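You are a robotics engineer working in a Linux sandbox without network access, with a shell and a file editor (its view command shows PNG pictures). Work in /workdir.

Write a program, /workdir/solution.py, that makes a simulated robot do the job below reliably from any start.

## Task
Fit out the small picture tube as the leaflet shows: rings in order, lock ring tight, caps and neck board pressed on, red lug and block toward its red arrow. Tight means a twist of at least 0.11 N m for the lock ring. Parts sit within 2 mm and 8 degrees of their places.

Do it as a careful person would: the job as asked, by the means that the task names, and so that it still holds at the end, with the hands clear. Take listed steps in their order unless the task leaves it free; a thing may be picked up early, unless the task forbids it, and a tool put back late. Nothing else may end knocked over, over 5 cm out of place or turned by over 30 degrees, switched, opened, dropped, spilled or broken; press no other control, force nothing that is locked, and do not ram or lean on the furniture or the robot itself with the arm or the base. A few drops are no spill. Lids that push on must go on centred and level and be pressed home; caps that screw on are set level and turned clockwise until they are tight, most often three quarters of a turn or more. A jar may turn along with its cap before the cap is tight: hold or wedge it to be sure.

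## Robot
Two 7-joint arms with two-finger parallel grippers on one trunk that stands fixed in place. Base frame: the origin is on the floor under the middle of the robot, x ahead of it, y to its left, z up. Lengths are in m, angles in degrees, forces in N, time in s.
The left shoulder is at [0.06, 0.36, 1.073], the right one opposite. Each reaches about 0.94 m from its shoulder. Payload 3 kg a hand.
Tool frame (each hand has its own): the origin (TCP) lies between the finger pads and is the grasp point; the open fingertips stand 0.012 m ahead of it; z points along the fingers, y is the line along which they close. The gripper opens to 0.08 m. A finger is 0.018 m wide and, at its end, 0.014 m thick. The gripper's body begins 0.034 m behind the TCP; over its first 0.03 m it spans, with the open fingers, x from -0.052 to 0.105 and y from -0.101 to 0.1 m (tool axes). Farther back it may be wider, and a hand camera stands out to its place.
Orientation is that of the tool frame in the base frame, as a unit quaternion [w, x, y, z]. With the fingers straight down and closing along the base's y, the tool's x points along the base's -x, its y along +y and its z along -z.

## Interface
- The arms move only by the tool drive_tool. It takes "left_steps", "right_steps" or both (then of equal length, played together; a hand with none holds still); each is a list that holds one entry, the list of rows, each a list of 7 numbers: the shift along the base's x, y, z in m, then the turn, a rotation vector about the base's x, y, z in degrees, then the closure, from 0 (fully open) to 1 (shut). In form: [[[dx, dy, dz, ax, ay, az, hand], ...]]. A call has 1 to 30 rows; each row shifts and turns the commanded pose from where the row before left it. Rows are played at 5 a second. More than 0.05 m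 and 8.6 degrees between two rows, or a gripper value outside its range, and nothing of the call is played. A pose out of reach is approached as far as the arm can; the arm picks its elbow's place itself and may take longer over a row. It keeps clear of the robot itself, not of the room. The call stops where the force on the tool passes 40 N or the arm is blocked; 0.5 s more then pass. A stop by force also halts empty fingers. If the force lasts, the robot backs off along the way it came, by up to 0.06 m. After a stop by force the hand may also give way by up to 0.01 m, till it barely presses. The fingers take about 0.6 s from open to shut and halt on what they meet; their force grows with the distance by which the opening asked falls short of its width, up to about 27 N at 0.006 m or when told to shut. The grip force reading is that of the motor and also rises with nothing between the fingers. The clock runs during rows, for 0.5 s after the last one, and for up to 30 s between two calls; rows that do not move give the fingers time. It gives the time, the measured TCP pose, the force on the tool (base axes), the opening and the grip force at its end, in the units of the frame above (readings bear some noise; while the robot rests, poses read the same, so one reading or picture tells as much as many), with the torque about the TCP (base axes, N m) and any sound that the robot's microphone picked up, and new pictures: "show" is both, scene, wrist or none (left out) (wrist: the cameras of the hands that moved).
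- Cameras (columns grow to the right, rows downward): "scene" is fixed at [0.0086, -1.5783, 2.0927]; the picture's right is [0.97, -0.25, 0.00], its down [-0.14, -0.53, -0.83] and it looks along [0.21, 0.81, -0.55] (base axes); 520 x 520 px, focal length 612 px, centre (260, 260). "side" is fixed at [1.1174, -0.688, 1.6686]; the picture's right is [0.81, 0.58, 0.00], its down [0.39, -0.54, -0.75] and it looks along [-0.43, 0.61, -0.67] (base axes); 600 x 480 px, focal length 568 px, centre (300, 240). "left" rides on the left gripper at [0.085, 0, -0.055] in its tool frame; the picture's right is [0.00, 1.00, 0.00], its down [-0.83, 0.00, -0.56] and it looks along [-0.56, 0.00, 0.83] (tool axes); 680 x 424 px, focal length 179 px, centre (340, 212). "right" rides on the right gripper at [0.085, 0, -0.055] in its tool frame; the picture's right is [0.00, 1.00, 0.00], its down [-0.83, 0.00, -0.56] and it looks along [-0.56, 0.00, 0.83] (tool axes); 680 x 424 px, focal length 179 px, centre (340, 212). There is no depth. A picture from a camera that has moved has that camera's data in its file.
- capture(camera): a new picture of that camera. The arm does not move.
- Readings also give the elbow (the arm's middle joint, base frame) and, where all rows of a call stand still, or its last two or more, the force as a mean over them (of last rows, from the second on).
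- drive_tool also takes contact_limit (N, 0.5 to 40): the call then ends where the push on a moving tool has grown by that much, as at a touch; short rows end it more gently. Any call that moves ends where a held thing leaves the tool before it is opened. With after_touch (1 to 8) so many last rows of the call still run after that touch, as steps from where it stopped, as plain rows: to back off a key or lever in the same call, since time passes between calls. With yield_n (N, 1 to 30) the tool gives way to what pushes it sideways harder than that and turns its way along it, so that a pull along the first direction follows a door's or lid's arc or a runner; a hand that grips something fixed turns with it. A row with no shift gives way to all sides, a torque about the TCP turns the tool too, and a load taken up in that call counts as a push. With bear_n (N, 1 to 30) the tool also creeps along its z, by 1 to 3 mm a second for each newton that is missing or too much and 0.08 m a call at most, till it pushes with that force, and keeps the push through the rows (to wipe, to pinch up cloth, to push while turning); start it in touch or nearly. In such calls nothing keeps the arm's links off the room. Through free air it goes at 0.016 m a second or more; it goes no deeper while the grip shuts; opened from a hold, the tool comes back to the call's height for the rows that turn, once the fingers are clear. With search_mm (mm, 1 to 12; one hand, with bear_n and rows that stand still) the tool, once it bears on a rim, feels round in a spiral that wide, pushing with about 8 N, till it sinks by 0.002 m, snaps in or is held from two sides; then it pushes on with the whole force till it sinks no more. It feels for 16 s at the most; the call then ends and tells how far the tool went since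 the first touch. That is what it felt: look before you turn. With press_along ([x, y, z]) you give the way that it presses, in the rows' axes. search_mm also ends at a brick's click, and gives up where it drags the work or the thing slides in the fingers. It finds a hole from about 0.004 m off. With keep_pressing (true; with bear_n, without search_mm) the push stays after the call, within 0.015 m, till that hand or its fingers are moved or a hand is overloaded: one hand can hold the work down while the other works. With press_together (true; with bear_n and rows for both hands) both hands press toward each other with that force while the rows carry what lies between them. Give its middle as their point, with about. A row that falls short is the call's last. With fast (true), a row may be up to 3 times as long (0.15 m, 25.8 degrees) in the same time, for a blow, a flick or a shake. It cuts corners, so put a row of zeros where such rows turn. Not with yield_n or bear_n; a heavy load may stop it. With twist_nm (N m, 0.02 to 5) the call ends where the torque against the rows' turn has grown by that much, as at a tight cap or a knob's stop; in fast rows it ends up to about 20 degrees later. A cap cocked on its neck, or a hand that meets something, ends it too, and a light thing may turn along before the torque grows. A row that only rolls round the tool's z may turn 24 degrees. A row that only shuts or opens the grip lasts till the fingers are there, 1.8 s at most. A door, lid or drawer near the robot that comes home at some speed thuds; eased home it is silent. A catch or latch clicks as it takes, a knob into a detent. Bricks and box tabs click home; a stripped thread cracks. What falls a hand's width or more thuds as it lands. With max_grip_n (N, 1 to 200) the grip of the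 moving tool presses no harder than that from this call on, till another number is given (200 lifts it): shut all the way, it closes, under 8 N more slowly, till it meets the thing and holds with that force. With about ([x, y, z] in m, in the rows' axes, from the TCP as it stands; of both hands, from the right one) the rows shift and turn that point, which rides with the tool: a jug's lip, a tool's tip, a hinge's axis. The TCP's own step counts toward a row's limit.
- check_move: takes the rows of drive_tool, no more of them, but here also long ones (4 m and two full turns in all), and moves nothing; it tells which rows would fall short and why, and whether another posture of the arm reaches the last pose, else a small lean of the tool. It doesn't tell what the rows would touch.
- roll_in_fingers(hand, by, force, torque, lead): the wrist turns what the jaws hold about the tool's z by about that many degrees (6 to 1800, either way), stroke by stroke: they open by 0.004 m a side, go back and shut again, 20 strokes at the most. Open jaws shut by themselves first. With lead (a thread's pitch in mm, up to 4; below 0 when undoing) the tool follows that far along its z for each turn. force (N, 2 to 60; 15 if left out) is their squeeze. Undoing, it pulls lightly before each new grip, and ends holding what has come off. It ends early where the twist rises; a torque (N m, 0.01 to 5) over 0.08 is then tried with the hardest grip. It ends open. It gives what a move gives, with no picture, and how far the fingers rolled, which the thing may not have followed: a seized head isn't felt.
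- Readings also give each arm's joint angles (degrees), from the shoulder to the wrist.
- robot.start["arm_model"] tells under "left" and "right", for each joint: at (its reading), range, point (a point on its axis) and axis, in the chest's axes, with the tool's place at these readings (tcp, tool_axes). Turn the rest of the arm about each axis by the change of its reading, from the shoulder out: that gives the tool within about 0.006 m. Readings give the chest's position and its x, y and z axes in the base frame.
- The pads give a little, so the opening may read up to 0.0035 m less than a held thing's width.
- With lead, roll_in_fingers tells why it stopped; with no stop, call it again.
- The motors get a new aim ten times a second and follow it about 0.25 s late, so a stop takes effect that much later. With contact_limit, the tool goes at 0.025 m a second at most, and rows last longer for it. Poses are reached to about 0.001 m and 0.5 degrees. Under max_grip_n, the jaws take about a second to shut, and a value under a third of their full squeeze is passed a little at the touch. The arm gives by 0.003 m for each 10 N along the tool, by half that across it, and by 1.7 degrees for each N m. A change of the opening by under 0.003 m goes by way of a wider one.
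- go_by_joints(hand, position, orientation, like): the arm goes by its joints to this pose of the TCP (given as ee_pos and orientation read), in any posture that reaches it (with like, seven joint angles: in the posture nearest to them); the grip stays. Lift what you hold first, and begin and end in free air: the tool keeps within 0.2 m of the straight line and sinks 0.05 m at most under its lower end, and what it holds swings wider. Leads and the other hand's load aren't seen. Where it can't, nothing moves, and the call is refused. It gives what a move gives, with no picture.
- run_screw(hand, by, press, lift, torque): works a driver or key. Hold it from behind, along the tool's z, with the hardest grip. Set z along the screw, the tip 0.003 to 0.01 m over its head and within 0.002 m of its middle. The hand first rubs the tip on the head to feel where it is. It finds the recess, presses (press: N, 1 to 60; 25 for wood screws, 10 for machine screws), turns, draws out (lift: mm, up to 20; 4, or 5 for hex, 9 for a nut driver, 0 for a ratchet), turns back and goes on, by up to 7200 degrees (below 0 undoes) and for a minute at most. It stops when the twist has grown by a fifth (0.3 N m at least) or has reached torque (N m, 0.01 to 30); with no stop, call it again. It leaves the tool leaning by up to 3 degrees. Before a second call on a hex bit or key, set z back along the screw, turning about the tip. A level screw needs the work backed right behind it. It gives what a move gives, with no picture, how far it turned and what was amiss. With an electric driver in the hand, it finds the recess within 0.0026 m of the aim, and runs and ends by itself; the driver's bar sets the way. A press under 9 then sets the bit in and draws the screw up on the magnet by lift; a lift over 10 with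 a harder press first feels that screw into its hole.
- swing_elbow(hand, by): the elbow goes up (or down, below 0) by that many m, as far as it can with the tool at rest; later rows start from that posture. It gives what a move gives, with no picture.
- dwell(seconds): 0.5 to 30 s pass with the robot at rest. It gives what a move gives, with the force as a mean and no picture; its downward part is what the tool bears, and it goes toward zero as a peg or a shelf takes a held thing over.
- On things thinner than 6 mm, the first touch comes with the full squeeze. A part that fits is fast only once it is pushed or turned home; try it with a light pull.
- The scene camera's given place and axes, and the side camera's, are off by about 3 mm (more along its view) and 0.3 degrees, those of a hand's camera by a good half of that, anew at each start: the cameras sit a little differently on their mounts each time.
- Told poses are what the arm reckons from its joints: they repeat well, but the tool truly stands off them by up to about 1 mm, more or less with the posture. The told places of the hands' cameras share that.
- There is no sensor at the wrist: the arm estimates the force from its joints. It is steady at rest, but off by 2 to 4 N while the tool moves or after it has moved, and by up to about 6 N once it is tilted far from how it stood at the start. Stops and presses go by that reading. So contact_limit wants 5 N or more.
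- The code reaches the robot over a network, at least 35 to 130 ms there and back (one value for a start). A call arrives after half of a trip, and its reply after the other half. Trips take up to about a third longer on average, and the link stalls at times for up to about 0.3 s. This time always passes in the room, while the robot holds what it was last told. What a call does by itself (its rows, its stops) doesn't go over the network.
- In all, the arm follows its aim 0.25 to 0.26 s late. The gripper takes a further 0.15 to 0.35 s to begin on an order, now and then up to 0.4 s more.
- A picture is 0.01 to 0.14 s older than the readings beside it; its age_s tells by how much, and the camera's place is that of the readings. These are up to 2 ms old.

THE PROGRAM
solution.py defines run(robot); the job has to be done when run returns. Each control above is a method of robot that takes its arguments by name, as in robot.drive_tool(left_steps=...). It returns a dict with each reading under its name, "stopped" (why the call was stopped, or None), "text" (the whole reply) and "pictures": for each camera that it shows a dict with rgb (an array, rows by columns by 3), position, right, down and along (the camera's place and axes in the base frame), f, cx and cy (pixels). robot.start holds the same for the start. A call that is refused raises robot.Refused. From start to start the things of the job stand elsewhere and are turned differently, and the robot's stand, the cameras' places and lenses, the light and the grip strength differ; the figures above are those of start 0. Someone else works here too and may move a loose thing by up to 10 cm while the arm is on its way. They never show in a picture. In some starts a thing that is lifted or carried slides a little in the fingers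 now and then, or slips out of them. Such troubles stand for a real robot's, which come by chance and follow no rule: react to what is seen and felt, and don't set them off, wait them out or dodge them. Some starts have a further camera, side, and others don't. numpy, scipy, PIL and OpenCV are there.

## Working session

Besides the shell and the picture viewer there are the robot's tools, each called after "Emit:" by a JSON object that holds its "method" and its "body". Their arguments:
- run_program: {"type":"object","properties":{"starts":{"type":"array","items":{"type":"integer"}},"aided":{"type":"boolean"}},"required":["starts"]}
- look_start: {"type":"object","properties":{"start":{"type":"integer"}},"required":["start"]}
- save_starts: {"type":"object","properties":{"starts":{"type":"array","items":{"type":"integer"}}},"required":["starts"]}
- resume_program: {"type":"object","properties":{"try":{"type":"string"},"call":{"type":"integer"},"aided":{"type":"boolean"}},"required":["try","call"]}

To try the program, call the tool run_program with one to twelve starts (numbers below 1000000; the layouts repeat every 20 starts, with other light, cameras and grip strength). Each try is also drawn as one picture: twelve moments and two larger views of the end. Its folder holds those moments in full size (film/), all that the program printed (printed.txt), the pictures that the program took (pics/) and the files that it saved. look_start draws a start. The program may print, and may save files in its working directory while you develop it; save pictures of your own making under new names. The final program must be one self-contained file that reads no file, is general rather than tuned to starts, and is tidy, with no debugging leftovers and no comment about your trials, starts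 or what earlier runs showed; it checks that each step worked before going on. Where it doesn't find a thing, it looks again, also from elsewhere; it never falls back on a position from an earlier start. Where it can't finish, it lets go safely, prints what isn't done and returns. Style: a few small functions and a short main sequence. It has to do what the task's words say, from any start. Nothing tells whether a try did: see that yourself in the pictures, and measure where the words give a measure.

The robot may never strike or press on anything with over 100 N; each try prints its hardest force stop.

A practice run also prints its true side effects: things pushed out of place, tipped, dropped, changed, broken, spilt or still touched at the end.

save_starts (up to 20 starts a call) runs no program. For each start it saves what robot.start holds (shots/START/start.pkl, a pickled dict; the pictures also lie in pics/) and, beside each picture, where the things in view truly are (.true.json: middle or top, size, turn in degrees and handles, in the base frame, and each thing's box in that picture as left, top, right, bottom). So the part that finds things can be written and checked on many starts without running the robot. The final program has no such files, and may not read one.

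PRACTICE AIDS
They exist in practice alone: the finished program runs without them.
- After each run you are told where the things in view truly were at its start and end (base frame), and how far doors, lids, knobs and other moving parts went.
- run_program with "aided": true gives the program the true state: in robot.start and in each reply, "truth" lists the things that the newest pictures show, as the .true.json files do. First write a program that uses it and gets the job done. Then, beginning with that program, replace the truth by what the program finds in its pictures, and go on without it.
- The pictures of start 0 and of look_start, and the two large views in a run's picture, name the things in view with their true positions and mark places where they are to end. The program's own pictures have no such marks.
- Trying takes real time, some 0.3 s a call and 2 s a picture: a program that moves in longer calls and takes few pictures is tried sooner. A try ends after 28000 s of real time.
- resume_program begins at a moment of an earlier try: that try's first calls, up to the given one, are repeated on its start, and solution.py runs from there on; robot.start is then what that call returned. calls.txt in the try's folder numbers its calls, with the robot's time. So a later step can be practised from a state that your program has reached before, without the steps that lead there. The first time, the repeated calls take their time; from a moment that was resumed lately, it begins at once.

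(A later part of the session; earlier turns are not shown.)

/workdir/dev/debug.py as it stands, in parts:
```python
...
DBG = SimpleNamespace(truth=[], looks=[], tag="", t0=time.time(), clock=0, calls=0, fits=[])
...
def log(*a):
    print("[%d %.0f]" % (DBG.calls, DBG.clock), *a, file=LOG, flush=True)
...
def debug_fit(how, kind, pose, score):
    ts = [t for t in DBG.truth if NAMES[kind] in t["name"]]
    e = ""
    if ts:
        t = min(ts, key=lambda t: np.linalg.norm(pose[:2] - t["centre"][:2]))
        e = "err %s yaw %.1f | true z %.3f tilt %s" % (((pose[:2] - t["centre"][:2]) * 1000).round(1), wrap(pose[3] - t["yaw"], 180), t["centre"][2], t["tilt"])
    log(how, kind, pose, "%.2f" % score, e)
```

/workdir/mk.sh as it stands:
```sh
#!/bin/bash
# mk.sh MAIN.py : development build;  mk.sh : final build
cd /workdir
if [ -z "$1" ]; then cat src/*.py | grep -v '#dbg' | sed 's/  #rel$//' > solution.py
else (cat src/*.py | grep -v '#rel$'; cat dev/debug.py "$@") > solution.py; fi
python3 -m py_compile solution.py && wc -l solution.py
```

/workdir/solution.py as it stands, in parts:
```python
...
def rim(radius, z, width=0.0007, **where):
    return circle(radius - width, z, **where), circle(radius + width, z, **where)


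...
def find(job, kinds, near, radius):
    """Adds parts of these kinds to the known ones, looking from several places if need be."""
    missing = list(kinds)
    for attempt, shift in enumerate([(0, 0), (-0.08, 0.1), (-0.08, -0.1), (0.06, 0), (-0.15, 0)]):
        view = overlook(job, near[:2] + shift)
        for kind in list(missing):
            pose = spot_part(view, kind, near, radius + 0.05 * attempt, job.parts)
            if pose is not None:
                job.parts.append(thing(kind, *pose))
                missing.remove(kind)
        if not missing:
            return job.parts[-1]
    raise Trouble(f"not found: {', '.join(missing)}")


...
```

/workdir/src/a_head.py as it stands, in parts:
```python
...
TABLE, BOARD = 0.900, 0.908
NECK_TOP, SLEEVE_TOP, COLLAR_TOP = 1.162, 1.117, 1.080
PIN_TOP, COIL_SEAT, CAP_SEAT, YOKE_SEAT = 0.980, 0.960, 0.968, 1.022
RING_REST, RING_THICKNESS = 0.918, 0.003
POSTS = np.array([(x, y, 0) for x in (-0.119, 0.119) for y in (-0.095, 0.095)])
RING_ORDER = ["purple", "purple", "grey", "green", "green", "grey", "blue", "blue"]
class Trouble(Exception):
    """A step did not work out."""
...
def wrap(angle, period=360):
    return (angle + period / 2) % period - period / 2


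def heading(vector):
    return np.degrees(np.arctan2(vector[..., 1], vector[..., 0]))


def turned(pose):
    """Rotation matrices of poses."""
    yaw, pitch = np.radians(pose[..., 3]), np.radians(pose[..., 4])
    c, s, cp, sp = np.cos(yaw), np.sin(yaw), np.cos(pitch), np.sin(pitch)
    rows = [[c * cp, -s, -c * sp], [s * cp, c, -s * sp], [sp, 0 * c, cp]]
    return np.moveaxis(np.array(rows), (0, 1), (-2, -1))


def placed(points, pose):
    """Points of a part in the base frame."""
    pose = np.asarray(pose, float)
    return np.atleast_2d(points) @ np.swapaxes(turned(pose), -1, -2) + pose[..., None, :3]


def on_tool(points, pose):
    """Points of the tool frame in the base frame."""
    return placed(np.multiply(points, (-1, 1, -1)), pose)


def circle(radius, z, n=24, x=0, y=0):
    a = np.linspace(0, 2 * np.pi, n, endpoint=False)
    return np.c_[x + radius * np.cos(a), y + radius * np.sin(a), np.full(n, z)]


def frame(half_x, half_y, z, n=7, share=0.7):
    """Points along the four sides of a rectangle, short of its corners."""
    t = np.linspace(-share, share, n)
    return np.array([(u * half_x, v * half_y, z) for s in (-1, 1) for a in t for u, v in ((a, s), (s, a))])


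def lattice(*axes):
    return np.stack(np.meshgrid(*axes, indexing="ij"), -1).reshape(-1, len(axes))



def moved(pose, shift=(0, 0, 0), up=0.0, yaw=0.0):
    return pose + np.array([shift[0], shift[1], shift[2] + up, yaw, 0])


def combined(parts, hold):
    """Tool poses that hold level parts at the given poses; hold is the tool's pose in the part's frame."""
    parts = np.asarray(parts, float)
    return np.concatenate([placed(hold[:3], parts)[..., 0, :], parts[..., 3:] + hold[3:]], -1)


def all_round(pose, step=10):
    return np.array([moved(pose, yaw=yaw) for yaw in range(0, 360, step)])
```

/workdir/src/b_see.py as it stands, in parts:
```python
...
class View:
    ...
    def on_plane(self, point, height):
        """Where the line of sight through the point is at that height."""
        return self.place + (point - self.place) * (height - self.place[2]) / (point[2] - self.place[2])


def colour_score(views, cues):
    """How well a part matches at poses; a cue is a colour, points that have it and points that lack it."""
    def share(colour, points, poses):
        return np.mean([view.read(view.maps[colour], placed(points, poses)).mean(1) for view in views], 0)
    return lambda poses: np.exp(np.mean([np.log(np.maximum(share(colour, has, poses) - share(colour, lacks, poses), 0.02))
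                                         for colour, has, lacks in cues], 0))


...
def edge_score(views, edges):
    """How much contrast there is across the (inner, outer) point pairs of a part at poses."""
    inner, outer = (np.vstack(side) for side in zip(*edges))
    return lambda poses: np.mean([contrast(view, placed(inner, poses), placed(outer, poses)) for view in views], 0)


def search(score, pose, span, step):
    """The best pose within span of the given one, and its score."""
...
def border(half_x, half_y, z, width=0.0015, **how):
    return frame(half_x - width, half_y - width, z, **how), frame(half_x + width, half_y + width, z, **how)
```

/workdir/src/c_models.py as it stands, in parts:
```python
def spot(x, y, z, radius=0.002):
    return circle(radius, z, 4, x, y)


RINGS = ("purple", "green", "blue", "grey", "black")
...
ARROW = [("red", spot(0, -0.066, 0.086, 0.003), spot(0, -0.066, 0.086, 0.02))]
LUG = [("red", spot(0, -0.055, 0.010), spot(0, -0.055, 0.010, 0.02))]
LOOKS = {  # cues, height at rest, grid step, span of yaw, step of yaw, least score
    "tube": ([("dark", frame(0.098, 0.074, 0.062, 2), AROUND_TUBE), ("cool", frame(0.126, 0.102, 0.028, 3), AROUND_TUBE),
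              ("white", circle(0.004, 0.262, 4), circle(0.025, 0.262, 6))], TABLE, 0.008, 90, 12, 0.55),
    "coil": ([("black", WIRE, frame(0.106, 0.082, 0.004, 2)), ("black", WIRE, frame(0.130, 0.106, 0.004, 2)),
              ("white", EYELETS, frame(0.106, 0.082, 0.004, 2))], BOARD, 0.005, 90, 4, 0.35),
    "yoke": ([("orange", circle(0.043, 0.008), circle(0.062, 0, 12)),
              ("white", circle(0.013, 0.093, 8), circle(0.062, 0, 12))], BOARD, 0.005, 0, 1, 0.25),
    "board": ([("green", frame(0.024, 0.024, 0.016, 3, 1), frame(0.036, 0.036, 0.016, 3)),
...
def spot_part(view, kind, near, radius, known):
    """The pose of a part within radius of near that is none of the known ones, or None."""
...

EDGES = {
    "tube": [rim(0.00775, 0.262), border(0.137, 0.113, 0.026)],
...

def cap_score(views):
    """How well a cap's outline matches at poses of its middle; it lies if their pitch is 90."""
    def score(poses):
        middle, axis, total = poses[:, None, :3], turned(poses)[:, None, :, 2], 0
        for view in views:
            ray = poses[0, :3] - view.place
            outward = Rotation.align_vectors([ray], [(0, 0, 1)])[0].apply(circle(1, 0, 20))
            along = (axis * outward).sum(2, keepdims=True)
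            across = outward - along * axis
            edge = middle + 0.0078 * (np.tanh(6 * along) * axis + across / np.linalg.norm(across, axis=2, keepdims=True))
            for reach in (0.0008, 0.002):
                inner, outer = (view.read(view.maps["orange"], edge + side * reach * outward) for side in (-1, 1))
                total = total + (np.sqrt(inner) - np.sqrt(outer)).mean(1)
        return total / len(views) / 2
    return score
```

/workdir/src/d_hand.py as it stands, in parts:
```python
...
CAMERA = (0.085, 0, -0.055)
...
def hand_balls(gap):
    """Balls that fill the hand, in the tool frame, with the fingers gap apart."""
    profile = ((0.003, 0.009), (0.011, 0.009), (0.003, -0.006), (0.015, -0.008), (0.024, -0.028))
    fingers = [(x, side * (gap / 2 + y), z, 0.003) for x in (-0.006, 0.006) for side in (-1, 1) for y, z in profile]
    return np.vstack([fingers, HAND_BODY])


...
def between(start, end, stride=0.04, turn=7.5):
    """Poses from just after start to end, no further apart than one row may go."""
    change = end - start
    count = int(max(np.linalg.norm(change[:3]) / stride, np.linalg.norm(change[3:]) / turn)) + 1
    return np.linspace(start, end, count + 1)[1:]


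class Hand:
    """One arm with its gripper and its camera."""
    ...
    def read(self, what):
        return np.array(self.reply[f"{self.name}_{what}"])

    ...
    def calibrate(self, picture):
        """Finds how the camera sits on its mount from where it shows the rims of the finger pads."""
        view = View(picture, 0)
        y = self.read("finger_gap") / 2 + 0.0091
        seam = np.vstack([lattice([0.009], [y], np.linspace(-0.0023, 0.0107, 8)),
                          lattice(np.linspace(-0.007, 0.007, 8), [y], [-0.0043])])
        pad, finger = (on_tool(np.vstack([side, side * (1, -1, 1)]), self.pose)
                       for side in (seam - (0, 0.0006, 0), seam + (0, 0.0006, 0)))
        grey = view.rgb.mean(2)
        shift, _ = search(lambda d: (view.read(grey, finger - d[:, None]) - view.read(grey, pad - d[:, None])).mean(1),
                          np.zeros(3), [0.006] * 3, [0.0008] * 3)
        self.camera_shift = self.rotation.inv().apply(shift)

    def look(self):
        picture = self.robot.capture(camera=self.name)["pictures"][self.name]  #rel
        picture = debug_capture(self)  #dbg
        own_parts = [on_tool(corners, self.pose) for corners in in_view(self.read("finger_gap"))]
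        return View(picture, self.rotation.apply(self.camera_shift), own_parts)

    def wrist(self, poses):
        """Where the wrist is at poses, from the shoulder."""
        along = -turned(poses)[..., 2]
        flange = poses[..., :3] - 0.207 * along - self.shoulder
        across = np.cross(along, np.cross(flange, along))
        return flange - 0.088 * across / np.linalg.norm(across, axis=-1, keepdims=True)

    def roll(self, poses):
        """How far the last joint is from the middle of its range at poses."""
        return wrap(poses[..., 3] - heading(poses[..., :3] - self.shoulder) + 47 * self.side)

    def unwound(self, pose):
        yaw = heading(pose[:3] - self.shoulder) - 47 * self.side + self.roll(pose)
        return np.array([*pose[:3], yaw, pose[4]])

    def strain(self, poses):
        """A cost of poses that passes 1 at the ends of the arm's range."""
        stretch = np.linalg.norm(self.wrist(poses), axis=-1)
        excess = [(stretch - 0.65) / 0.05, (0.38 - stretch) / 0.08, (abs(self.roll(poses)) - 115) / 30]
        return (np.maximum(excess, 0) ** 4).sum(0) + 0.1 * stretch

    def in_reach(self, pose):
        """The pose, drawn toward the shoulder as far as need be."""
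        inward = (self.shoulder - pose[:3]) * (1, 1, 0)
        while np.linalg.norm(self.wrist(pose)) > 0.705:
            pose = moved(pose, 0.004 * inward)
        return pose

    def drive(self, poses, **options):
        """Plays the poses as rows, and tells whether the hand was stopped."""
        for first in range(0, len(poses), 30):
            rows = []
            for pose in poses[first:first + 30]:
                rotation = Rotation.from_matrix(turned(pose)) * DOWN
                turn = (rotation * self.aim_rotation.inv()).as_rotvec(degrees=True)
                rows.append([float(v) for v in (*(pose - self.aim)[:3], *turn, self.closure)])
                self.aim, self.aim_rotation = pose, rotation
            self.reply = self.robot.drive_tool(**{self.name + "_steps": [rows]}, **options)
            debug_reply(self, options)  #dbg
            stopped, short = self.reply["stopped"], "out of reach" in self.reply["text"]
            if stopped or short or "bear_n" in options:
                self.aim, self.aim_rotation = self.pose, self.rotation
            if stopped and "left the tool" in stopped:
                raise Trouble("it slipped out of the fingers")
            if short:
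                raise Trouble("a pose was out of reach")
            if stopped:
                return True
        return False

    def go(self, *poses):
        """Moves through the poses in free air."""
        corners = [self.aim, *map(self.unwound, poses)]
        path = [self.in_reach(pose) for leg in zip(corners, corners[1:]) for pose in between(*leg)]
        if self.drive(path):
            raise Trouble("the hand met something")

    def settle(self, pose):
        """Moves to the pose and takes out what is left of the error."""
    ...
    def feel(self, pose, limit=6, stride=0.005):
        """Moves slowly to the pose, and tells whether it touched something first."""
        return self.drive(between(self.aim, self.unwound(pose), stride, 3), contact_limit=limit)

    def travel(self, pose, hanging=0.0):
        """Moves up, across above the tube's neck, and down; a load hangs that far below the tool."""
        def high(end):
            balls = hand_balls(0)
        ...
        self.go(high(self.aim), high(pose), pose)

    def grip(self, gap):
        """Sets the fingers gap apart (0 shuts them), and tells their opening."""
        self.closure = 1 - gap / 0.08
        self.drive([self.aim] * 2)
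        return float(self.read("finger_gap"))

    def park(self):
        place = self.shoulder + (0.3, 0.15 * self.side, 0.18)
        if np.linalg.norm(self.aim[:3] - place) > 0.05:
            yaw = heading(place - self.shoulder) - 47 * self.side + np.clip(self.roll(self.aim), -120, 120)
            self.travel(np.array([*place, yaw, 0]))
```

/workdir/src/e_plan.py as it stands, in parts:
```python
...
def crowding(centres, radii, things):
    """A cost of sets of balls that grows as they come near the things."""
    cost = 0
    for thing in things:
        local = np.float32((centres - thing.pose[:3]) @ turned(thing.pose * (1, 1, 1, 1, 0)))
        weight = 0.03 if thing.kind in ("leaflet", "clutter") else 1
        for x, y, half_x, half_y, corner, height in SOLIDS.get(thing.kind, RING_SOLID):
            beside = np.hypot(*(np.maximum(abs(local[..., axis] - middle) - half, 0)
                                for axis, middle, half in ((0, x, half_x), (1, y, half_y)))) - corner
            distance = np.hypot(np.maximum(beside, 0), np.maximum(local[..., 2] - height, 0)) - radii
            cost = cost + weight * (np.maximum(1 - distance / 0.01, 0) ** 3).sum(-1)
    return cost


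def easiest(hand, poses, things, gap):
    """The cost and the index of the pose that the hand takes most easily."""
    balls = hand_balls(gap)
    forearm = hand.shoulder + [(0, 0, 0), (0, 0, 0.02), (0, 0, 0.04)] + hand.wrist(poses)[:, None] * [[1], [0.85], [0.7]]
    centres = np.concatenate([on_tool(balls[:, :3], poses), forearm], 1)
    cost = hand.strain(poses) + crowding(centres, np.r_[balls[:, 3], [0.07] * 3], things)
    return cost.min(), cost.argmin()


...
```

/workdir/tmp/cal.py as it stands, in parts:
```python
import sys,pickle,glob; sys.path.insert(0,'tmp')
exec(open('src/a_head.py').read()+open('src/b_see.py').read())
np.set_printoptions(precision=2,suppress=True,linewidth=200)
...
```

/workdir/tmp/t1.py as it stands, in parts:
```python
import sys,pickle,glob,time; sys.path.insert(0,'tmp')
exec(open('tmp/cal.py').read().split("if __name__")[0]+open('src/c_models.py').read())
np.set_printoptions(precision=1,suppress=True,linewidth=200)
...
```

```bash
cd /workdir; python3 - <<'E'
s=open('src/c_models.py').read()
a=s.index('EDGES = {'); b=s.index('def cap_score')
s=s[:a]+'''def funnel(grown):
    """The outline of the tube's funnel, a superellipse."""
    ring = circle(1, 0, 40)
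    size = (abs(ring[:, 0] / 0.1112) ** 4.32 + abs(ring[:, 1] / 0.0872) ** 4.32) ** (-1 / 4.32)
    return ring * (size + grown)[:, None] + (0, 0, 0.05)


NECK_RIM = [rim(0.00775, 0.262)]
EDGES = {
    "tube": [*NECK_RIM, (funnel(-0.0015), funnel(0.0015)), border(0.137, 0.113, 0.026)],
    "coil": [rim(radius, 0.0075, n=12, x=x, y=y) for x, y, _ in POSTS for radius in (0.004, 0.009)],
    "yoke": [rim(0.0462, 0.004), rim(0.0278, 0.048), rim(0.0105, 0.096)],
    "board": [border(0.028, 0.028, 0.016, 0.0008), border(0.015, 0.006, 0.029, 0.0008, n=3)],
    **{colour: [rim(0.021, 0.003), rim(0.0145, 0.003)] for colour in RINGS},
    "black": [rim(0.0207, 0.011), rim(0.0130, 0.004)],
}
TABS = np.array([(x, y, 0.003) for x in (-0.027, -0.024, 0.024, 0.027) for y in (-0.001, 0.001)])


'''+s[b:]
s=s.replace('''    """How well a cap's outline matches at poses of its middle; it lies if their pitch is 90."""
    def score(poses):
        middle, axis, total = poses[:, None, :3], turned(poses)[:, None, :, 2], 0''','''    """How well a cap's outline matches at poses; at a pitch of 90 it lies, with its mouth along the yaw."""
    def score(poses):
        middle, axis, total = poses[:, None, :3] + (0, 0, 0.0083), turned(poses)[:, None, :, 2], 0''')
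s=s.replace('''              ("white", circle(0.013, 0.093, 8)''','''              ("white", circle(0.012, 0.093, 8)''').replace('circle(0.043, 0.008), circle(0.062, 0, 12)','circle(0.041, 0.010), circle(0.060, 0, 12)')
s=s.replace("spot(0, -0.055, 0.010), spot(0, -0.055, 0.010, 0.02)","spot(0, -0.055, 0.010), lattice((-0.014, 0.014), [-0.055], [0.010])")
s+='''

def best_yaw(views, cues, pose, span=180, step=3):
    return search(colour_score(views, cues), pose, (0, 0, 0, span, 0), (1, 1, 1, step, 1))


def refine(views, kind, rough):
    """The exact pose of a part that the first view showed at about rough, and how well the last view bears it out."""
    fits = []
    for height in (TABLE, BOARD, RING_REST)[:3 if kind in RINGS else 2]:
        start = np.array([*views[0].on_plane(rough[:3], height), *rough[3:]])
        if kind == "cap":
            fits += [search(cap_score(views), start * (1, 1, 1, 0, 0) + (0, 0, 0, 0, pitch),
                            (0.004, 0.004, 0, pitch, 0), (0.002, 0.002, 1, 15, 1)) for pitch in (0, 90)]
        else:
            fits.append(search(edge_score(views, EDGES[kind]), start,
                               (0.005, 0.005, 0, {"coil": 2, "board": 8}.get(kind, 0), 0), (0.001, 0.001, 1, 1, 1)))
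    debug_fits(fits)  #dbg
    pose, _ = max(fits, key=lambda fit: fit[1])
    last = cap_score(views[-1:]) if kind == "cap" else edge_score(views[-1:], EDGES[kind])
    pose, score = search(last, pose, (0.001, 0.001, 0, 0, 0), (0.0005, 0.0005, 1, 1, 1))
    if kind == "yoke":
        pose, _ = best_yaw(views, LUG, pose)
    if kind in ("purple", "green", "blue"):
        pose, _ = best_yaw(views, [(kind, TABS, TABS[:, [1, 0, 2]])], pose, 90)
    debug_fit("fine", kind, pose, score)  #dbg
    return pose, score
'''
open('src/c_models.py','w').write(s)

s=open('src/d_hand.py').read()
a=s.index('    def in_reach'); b=s.index('    def drive')
s=s[:a]+'''    def in_reach(self, poses):
        """The poses, drawn toward the shoulder as far as need be."""
        inward = (self.shoulder - poses[:, :3]) @ np.eye(3, 5) * (1, 1, 0, 0, 0)
        for _ in range(5):
            poses = poses + 1.3 * inward * np.maximum(np.linalg.norm(self.wrist(poses), axis=1) - 0.705, 0)[:, None]
        return poses

'''+s[b:]
s=s.replace('''        path = [self.in_reach(pose) for leg in zip(corners, corners[1:]) for pose in between(*leg)]
        if self.drive(path):''','''        if self.drive(self.in_reach(np.vstack([between(*leg) for leg in zip(corners, corners[1:])]))):''')
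s=s.replace('''    def grip(self, gap):
        """Sets the fingers gap apart (0 shuts them), and tells their opening."""
        self.closure = 1 - gap / 0.08
        self.drive([self.aim] * 2)
        return float(self.read("finger_gap"))
''','''    def grip(self, gap):
        """Sets the fingers gap apart; 0 shuts them."""
        self.closure = 1 - gap / 0.08
        self.drive([self.aim] * 2)

    def press(self, force):
        """Feels for the hole under the held part, pushes the part down it, and tells whether it snapped in."""
        self.drive([self.aim] * 10, bear_n=force, search_mm=4, press_along=[0, 0, -1])
        return "snap" in self.reply["text"]
''')
open('src/d_hand.py','w').write(s)

s=open('src/e_plan.py').read()
a=s.index('def easiest')
s=s[:a]+'''def arm_balls(hand, poses, gap):
    """Centres and radii of balls that fill the hand and the forearm at poses."""
    balls = hand_balls(gap)
    forearm = hand.shoulder + [(0, 0, 0), (0, 0, 0.02), (0, 0, 0.04)] + hand.wrist(poses)[:, None] * [[1], [0.85], [0.7]]
    return np.concatenate([on_tool(balls[:, :3], poses), forearm], 1), np.r_[balls[:, 3], [0.07] * 3]


def effort(hand, poses, things, gap):
    """A cost of coming down to poses: 1 or less is easy."""
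    descent = [poses, *(hand.in_reach(moved(poses, up=up)) for up in (0.08, 0.16))]
    return hand.strain(poses) + np.max([crowding(*arm_balls(hand, stage, gap), things) for stage in descent], 0)


def hold_at(height, pitch, yaw=0, inset=(0, 0, 0), x=0):
    """The hold that has the part's point (x, 0, height) at inset in the tool frame."""
    pose = np.array([0, 0, 0, yaw, pitch], float)
    return moved(pose, np.array([x, 0, height]) - on_tool(inset, pose)[0])


ALL_ROUND, HALF_TURN = range(0, 360, 15), (0, 180)
PAST_TABS = [side + turn for side in HALF_TURN for turn in range(-45, 50, 15)]
GRIPS = {  # holds with a cost each, turns of the part that change nothing, width between the fingers
    "coil": ([(0, hold_at(0.022, 10, x=-0.119)), (1, hold_at(0.022, 0, x=-0.119))], HALF_TURN, 0.024),
    "cap": ([(abs(pitch + 30) / 200, hold_at(0.018, pitch)) for pitch in (-42, -30, -15, 0, 15)], ALL_ROUND, 0.016),
    "yoke": ([(0, hold_at(0.080, -45, yaw)) for yaw in ALL_ROUND], [0], 0.028),
    "board": ([(abs(pitch) / 100, hold_at(0.032, pitch, yaw)) for yaw in (90, 270) for pitch in (-20, 0, 20)], [0], 0.030),
    **{colour: ([(0, hold_at(0.0015, -40, inset=(-0.002, 0, 0.008)))], PAST_TABS, 0.042) for colour in RINGS},
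    "black": ([(0, hold_at(0.008, -45, inset=(-0.004, 0, 0.008)))], ALL_ROUND, 0.043),
}
FINGER_ROOM = 0.012


def plan(job, part, targets, grip=None):
    """The easiest way to carry a part to one of the target poses."""
    holds, turns, width = grip or GRIPS[part.kind]
    sources = np.array([moved(part.pose * (1, 1, 1, 1, 0), yaw=turn) for turn in turns])
    ways = []
    for hand, (cost, hold) in itertools.product(job.hands, holds):
        taking, putting = (effort(hand, combined(ends, hold), job.things(part), width + FINGER_ROOM)
                           for ends in (sources, targets))
        ways.append(SimpleNamespace(cost=cost + taking.min() + putting.min(), part=part, hand=hand, hold=hold, width=width,
                                    turn=turns[taking.argmin()], target=targets[putting.argmin()]))
    return min(ways, key=lambda way: way.cost)
'''
s=s.replace('''    for thing in things:
        local =''','''    for thing in things:
        local =''')
open('src/e_plan.py','w').write(s)

s=open('src/a_head.py').read()
s=s.replace('''def all_round(pose, step=10):
    return np.array([moved(pose, yaw=yaw) for yaw in range(0, 360, step)])''','''def all_round(pose, step=15):
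    return np.array([moved(pose, yaw=yaw) for yaw in range(0, 360, step)])


def seen_from(part, tool):
    """The hold that the tool has on the part."""
    return np.r_[(tool - part)[:3] @ turned(part), (tool - part)[3:]]''')
open('src/a_head.py','w').write(s)
E
cat > src/f_job.py <<'E'


# ---------------------------------------------------------------- finding and carrying parts

class Job:
    """The hands, the part that is being carried and what is known of the things on the table."""

    def __init__(self, robot):
        self.robot, self.hands = robot, [Hand(robot, "left"), Hand(robot, "right")]
        self.tube, self.way, self.parts, self.surroundings = None, None, [], []

    def loose(self, kind):
        return [part for part in self.parts if part.kind == kind and not part.fitted]

    def things(self, without=None):
        return [thing for thing in self.parts + self.surroundings if thing is not without]

    def other(self, hand):
        return self.hands[hand is self.hands[0]]

    def on_tube(self, height, place=(0, 0, 0)):
        return np.array([*placed(place, self.tube.pose)[0, :2], height, self.tube.pose[3], 0])


def thing(kind, *pose):
    return SimpleNamespace(kind=kind, pose=np.array(pose, float), fitted=False)


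def with_camera_at(place, yaw, pitch):
    pose = np.array([0, 0, 0, yaw, pitch], float)
    return moved(pose, place - on_tool(CAMERA, pose)[0])


def overlook(job, place):
    """A view straight down on the place, from above everything."""
    hand = min(job.hands, key=lambda hand: np.linalg.norm(hand.shoulder[:2] - place[:2]))
    job.other(hand).park()
    hand.closure = 0
    hand.travel(with_camera_at((*place[:2], 1.32), heading(place[:2] - hand.shoulder[:2]) + 180 + 20 * hand.side, -34))
    return hand.look()


def find(job, parts, near, radius):
    """Gives the parts their rough poses, looking from several places if need be."""
    missing = list(parts)
    for attempt, shift in enumerate([(-0.04, 0), (-0.12, 0.1), (-0.12, -0.1), (0.06, 0), (-0.04, 0)]):
        view = overlook(job, near[:2] + shift)
        for part in list(missing):
            known = [other for other in job.parts if all(other is not lost for lost in missing)]
            pose = spot_part(view, part.kind, near, radius + 0.05 * attempt, known)
            if pose is not None:
                part.pose = pose
                missing = [lost for lost in missing if lost is not part]
        if not missing:
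            return
    raise Trouble("not found: " + ", ".join(part.kind for part in missing))


def measure_tube(job):
    """Takes the tube's exact pose from right above its neck; the red arrow tells its two sides apart."""
    for _ in range(3):
        view, rough = overlook(job, job.tube.pose), job.tube.pose
        pose, _ = search(colour_score([view], LOOKS["tube"][0]), rough, (0.024, 0.024, 0, 12, 0), (0.004, 0.004, 1, 4, 1))
        pose, score = search(edge_score([view], EDGES["tube"]), pose, (0.005, 0.005, 0, 6, 0), (0.001, 0.001, 1, 1, 1))
        job.tube.pose, arrow = max((best_yaw([view], ARROW, moved(pose, yaw=turn), 0) for turn in HALF_TURN),
                                   key=lambda fit: fit[1])
        debug_fit("tube", "tube", job.tube.pose, score); log("arrow", arrow)  #dbg
        if score < 0.2 or arrow < 0.1:
            find(job, [job.tube], rough, 0.15)
        elif np.linalg.norm((pose - rough)[:2]) < 0.012:
            return
    raise Trouble("the tube's pose is unclear")


def survey(job):
    """Finds the tube and all the parts; beyond them the hands keep away, for unknown things stand there."""
    job.parts = []
    for kinds, side in ((["tube"], 0), (RING_ORDER + ["black"] + ["cap"] * 4, -0.28), (["yoke", "coil", "board"], 0.3)):
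        parts = [thing(kind) for kind in kinds]
        job.parts += parts
        job.tube = job.parts[0]
        find(job, parts, job.tube.pose[:2] + (0, side) if side else np.array([0.68, 0.15]), 0.3)
        if not side:
            measure_tube(job)
    rings = np.array([part.pose for part in job.parts if part.kind in RINGS])
    right = min(rings[:, 1].min() - 0.19, *(cap.pose[1] - 0.035 for cap in job.loose("cap")))
    job.surroundings = [thing("table", 0, 0, TABLE - 0.005, 0, 0), thing("clutter", 0, right, TABLE, 0, 0),
                        thing("leaflet", rings[:, 0].max() + 0.1, 0, TABLE, 0, 0)]


def approach(job, hand, pose):
    """Takes the empty hand to the pose: straight if that is near and clear, else over the top."""
    crowd = crowding(*arm_balls(hand, between(hand.aim, hand.unwound(pose), 0.02, 5), 0.08), job.things())
    near = np.linalg.norm((pose - hand.aim)[:2]) < 0.2
    (hand.go if near and crowd.max() < max(crowd[0], crowd[-1]) + 0.1 else hand.travel)(pose)


def grasp_pose(way):
    return combined(moved(way.part.pose * (1, 1, 1, 1, 0), yaw=way.turn), way.hold)


def examine(job, way):
    """Looks at the part from above and from just over the grasp; tells whether it lies as the way assumes."""
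    hand, part, grasp, before = way.hand, way.part, grasp_pose(way), way.part.pose
    job.other(hand).park()
    hand.closure = 0
    height = part.pose[2] + {"coil": 0.3, "yoke": 0.25}.get(part.kind, 0.19)
    poses = np.array([with_camera_at(place, grasp[3] + turn, pitch) for place in circle(0.05, height, 6, *part.pose[:2])
                      for turn in range(-180, 180, 30) for pitch in (-18, -36)])
    cost = effort(hand, poses, job.things(), 0.08) + abs(hand.roll(poses) - hand.roll(grasp)) / 200
    approach(job, hand, poses[cost.argmin()])
    views = [hand.look()]
    rough = spot_part(views[0], part.kind, part.pose, 0.025, [other for other in job.parts if other is not part])
    if rough is not None:
        approach(job, hand, moved(grasp, up=0.04))
        views.append(hand.look())
        part.pose, score = refine(views, part.kind, rough if part.kind in ("coil", "board") else np.r_[rough[:3], before[3:]])
    if rough is None or score < (0.35 if part.kind == "cap" else 0.2):
        find(job, [part], part.pose, 0.13)
        return False
    period = 360 if part.kind in ("yoke", "board") else 180
    part.pose[3] = before[3] + wrap(part.pose[3] - before[3], period)
    return bool(np.all(abs(part.pose - before) < (0.015, 0.015, 0.009, 15, 1)))


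def take(job, choose):
    """Picks a part up, in the way that choose gives."""
    for _ in range(5):
        way = choose()
        log("way", way.part.kind, way.hand.name, "%.1f" % way.cost, grasp_pose(way), combined(way.target, way.hold))  #dbg
        if examine(job, way):
            break
    else:
        raise Trouble("the part doesn't stay where it was seen")
    hand, grasp = way.hand, grasp_pose(way)
    hand.closure = 1 - (way.width + FINGER_ROOM) / 0.08
    hand.settle(moved(grasp, up=0.028))
    if hand.feel(grasp):
        if hand.pose[2] > grasp[2] + 0.008:
            raise Trouble("the fingers came down on something")
        hand.go(moved(hand.pose, up=0.002))
    hand.grip(0)
    job.way = way
    log("took", hand.pose - hand.unwound(grasp), hand.read("finger_gap"))  #dbg
    check_grip(way)
    hand.drive(between(hand.aim, moved(hand.aim, up=0.025), 0.01))
    return way


def check_grip(way):
    if not -0.006 < way.hand.read("finger_gap") - way.width < 0.003:
        raise Trouble("the part isn't in the fingers as it should be")


def carry(way, target):
    """Takes the held part over the top to the target pose."""
    way.hand.travel(combined(target, way.hold), way.hold[2] + 0.012)
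    check_grip(way)


def release(job, fitted=True):
    """Opens the fingers round the carried part, which stays at its target."""
    way, job.way = job.way, None
    way.hand.grip(way.width + FINGER_ROOM)
    way.part.pose, way.part.fitted = way.target, fitted


def let_go(job):
    """Sets a part that is still in the fingers back where it came from, and frees both hands."""
    way = job.way
    if way and way.hand.read("finger_gap") > 0.005:
        way.target = moved(way.part.pose * (1, 1, 1, 1, 0), yaw=way.turn)
        if abs(way.hand.aim - way.hand.unwound(grasp_pose(way))).max() > 0.03:
            way.hand.travel(moved(grasp_pose(way), up=0.025), way.hold[2] + 0.012)
            way.hand.feel(grasp_pose(way))
        release(job, fitted=False)
    job.way = None
    for hand in job.hands:
        hand.grip(min(hand.read("finger_gap") + FINGER_ROOM, 0.08))
        hand.park()
E
cat > src/g_steps.py <<'E'


# ---------------------------------------------------------------- the steps

def sight_neck(job, view):
    """Corrects the tube's place by where the view shows the top of its neck."""
    cues = LOOKS["tube"][0][2:]
    pose, _ = search(colour_score([view], cues), job.tube.pose, (0.008, 0.008, 0, 0, 0), (0.002, 0.002, 1, 1, 1))
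    pose, score = search(edge_score([view], NECK_RIM), pose, (0.005, 0.005, 0, 0, 0), (0.001, 0.001, 1, 1, 1))
    log("neck", (pose - job.tube.pose)[:2], "%.2f" % score)  #dbg
    if score < 0.2:
        raise Trouble("the neck isn't where it was")
    job.tube.pose = pose


def beside(way, target, distance):
    """The target pose, shifted away from the hand's camera, so that the camera sees past the held part."""
    away = turned(combined(target, way.hold) * (1, 1, 1, 1, 0))[:, 0]
    return moved(target, distance * away)


def sight_coil(way):
    """Corrects the hold by how the coil hangs in the fingers."""
    tool = way.hand.pose
    handle = moved(tool * (1, 1, 1, 1, 0), (0, 0, 0))
    edges = [(inner - way.hold[:3], outer - way.hold[:3]) for inner, outer in EDGES["coil"]]
    score = edge_score([way.hand.look()], edges)
    handle, best = search(score, handle, (0.004, 0.004, 0.004, 1, 10), (0.001, 0.001, 0.001, 1, 0.5))
    coil = np.r_[placed(-way.hold[:3], handle)[0], handle[3:]]
    log("coil in hand", handle - tool, "%.2f" % best)  #dbg
    if best < 0.15:
        raise Trouble("the coil hangs askew")
    way.hold = seen_from(coil, tool)


def fit_coil(job):
    coil = job.loose("coil")[0]
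    way = take(job, lambda: plan(job, coil, all_round(job.on_tube(COIL_SEAT), 180)))
    hand = way.hand
    carry(way, moved(way.target, up=0.05))
    sight_coil(way)
    seat = combined(way.target, way.hold)
    hand.settle(moved(seat, up=0.026))
    hand.look()  #dbg
    hand.feel(moved(seat, up=-0.001), 5)
    log("coil down", hand.pose - hand.unwound(seat), hand.read("ft_force"))  #dbg
    if hand.pose[2] > seat[2] + 0.004:
        hand.look()  #dbg
        hand.press(8)
        log("coil search", hand.pose - hand.unwound(seat), hand.read("ft_force"))  #dbg
    if hand.pose[2] > seat[2] + 0.004:
        raise Trouble("the coil doesn't go over the pins")
    release(job)
    view = overlook(job, job.tube.pose)
    pose, score = search(edge_score([view], EDGES["coil"]), coil.pose, (0.004, 0.004, 0.01, 1, 4), (0.002, 0.002, 0.002, 1, 1))
    log("coil seated", pose - coil.pose, score)  #dbg


def sight_pin(view, target):
    """The target pose, moved onto the pin that the view shows in the coil's eyelet."""
    pose, score = search(edge_score([view], [rim(0.009, -0.0005), rim(0.003, PIN_TOP - CAP_SEAT, n=12)]),
                         target, (0.005, 0.005, 0, 0, 0), (0.001, 0.001, 1, 1, 1))
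    log("pin", (pose - target)[:2], "%.2f" % score)  #dbg
    if score < 0.12:
        raise Trouble("the post isn't where it was")
    return pose


def next_cap(job):
    """The easiest move out of the best pairing of the loose caps with the free posts."""
    posts = [job.on_tube(CAP_SEAT, post) for post in POSTS]
    posts = [post for post in posts if all(np.linalg.norm((post - part.pose)[:3]) > 0.03 for part in job.parts)]
    ways = [[plan(job, cap, all_round(post)) for post in posts] for cap in job.loose("cap")]
    pairings = [[row[k] for row, k in zip(ways, order)] for order in itertools.permutations(range(len(posts)))]
    return min(min(pairings, key=lambda pairs: sum(way.cost for way in pairs)), key=lambda way: way.cost)


def fit_cap(job):
    way = take(job, lambda: next_cap(job))
    hand = way.hand
    carry(way, beside(way, moved(way.target, up=0.035), 0.02))
    way.target = sight_pin(hand.look(), way.target)
    seat = combined(way.target, way.hold)
    hand.settle(moved(seat, up=0.018))
    hand.feel(seat, 5)
    log("cap down", hand.pose - hand.unwound(seat), hand.read("ft_force"))  #dbg
    snapped = "snap" in hand.reply["text"] or hand.press(24)
    log("cap pressed", snapped, hand.pose - hand.unwound(seat), hand.read("ft_force"))  #dbg
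    if not snapped:
        raise Trouble("the cap didn't snap on")
    release(job)


def fit_yoke(job):
    yoke = job.loose("yoke")[0]
    way = take(job, lambda: plan(job, yoke, job.on_tube(YOKE_SEAT)[None]))
    hand = way.hand
    carry(way, job.on_tube(NECK_TOP + 0.015))
    seat = combined(way.target, way.hold)
    hand.settle(hand.aim)
    hand.feel(moved(seat, up=-0.001), 7, 0.01)
    log("yoke down", hand.pose - hand.unwound(seat), hand.read("ft_force"))  #dbg
    if hand.pose[2] > seat[2] + 0.005:
        raise Trouble("the yoke doesn't go down the neck")
    release(job)


def thread_on(job, colour):
    """Picks a ring up and lowers it round the neck till it is just over the yoke's sleeve."""
    way = take(job, lambda: min((plan(job, ring, all_round(job.on_tube(SLEEVE_TOP + 0.01))) for ring in job.loose(colour)),
                                key=lambda way: way.cost))
    hand, over = way.hand, np.r_[way.target[:2], NECK_TOP + 0.012, way.target[3:]]
    carry(way, over)
    view = hand.look()
    ring, score = search(edge_score([view], EDGES[colour]), over, (0.007, 0.007, 0, 0, 0), (0.001, 0.001, 1, 1, 1))
    log("ring in hand", (seen_from(ring, hand.unwound(hand.pose)) - way.hold)[:3], "%.2f" % score)  #dbg
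    way.hold[:2] = seen_from(ring, hand.pose)[:2]
    sight_neck(job, view)
    way.target[:2] = job.tube.pose[:2]
    hand.settle(combined(np.r_[way.target[:2], over[2:]], way.hold))
    hand.feel(combined(way.target, way.hold), 6, 0.01)
    return way


def fit_ring(job, colour):
    count = sum(part.fitted and part.kind in RINGS for part in job.parts)
    way = thread_on(job, colour)
    hand = way.hand
    way.target[2] = max(1.1045, COLLAR_TOP + count * RING_THICKNESS + 0.008)
    low = combined(way.target, way.hold)
    hand.feel(low, 7, 0.004)
    log("ring down", hand.pose - hand.unwound(low), hand.read("ft_force"))  #dbg
    if hand.pose[2] > low[2] + 0.004:
        hand.look()  #dbg
        hand.press(8)
        log("ring search", hand.pose - hand.unwound(low), hand.read("ft_force"))  #dbg
    if hand.pose[2] > low[2] + 0.004:
        raise Trouble("the ring doesn't go onto the sleeve")
    way.target[2] = COLLAR_TOP + count * RING_THICKNESS
    release(job)


def fit_board(job):
    board = job.loose("board")[0]
    way = take(job, lambda: plan(job, board, job.on_tube(NECK_TOP)[None]))
    hand = way.hand
    carry(way, beside(way, job.on_tube(NECK_TOP + 0.02), 0.045))
    view = hand.look()
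    nominal = beside(way, job.on_tube(NECK_TOP + 0.02), 0.045)
    seen, score = search(edge_score([view], EDGES["board"]), nominal, (0.004, 0.004, 0.004, 4, 0), (0.001, 0.001, 0.001, 1, 1))
    log("board in hand", seen - nominal, "%.2f" % score)  #dbg
    sight_neck(job, view)
    way.target = job.on_tube(NECK_TOP - 0.012)
    seat = combined(way.target, way.hold)
    hand.settle(moved(seat, up=0.02))
    hand.look()  #dbg
    hand.feel(seat, 5)
    log("board down", hand.pose - hand.unwound(seat), hand.read("ft_force"))  #dbg
    snapped = "snap" in hand.reply["text"] or hand.press(25)
    log("board pressed", snapped, hand.pose - hand.unwound(seat), hand.read("ft_force"))  #dbg
    hand.look()  #dbg
    release(job)
E
cat >> dev/debug.py <<'E'
def debug_fits(fits):
    log("   fits", ["%.3f/%d:%.2f" % (p[2], p[4], s) for p, s in fits])
def dev_steps(job, steps, tries=2):
    import traceback
    for name, step in steps:
        DBG.tag = name
        for attempt in range(tries):
            try:
                log("=====", name); step(job); break
            except Trouble as trouble:
                log("TROUBLE", name, trouble); print("trouble", name, trouble)
                try: let_go(job)
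                except Trouble as t2: log("TROUBLE in let_go", t2); job.way = None
        else:
            print("gave up", name)
    for hand in job.hands: hand.park()
    print('time', DBG.clock, round(time.time() - DBG.t0))
E
cat > dev/m2.py <<'E'

def run(robot):
    job=Job(robot)
    dev_steps(job,[("survey",survey),("coil",fit_coil),("cap",fit_cap),("cap",fit_cap),("yoke",fit_yoke),("purple",lambda j:fit_ring(j,"purple")),("grey",lambda j:fit_ring(j,"grey")),("board",fit_board)])
E
./mk.sh dev/m2.py
```

```text
925 solution.py
```

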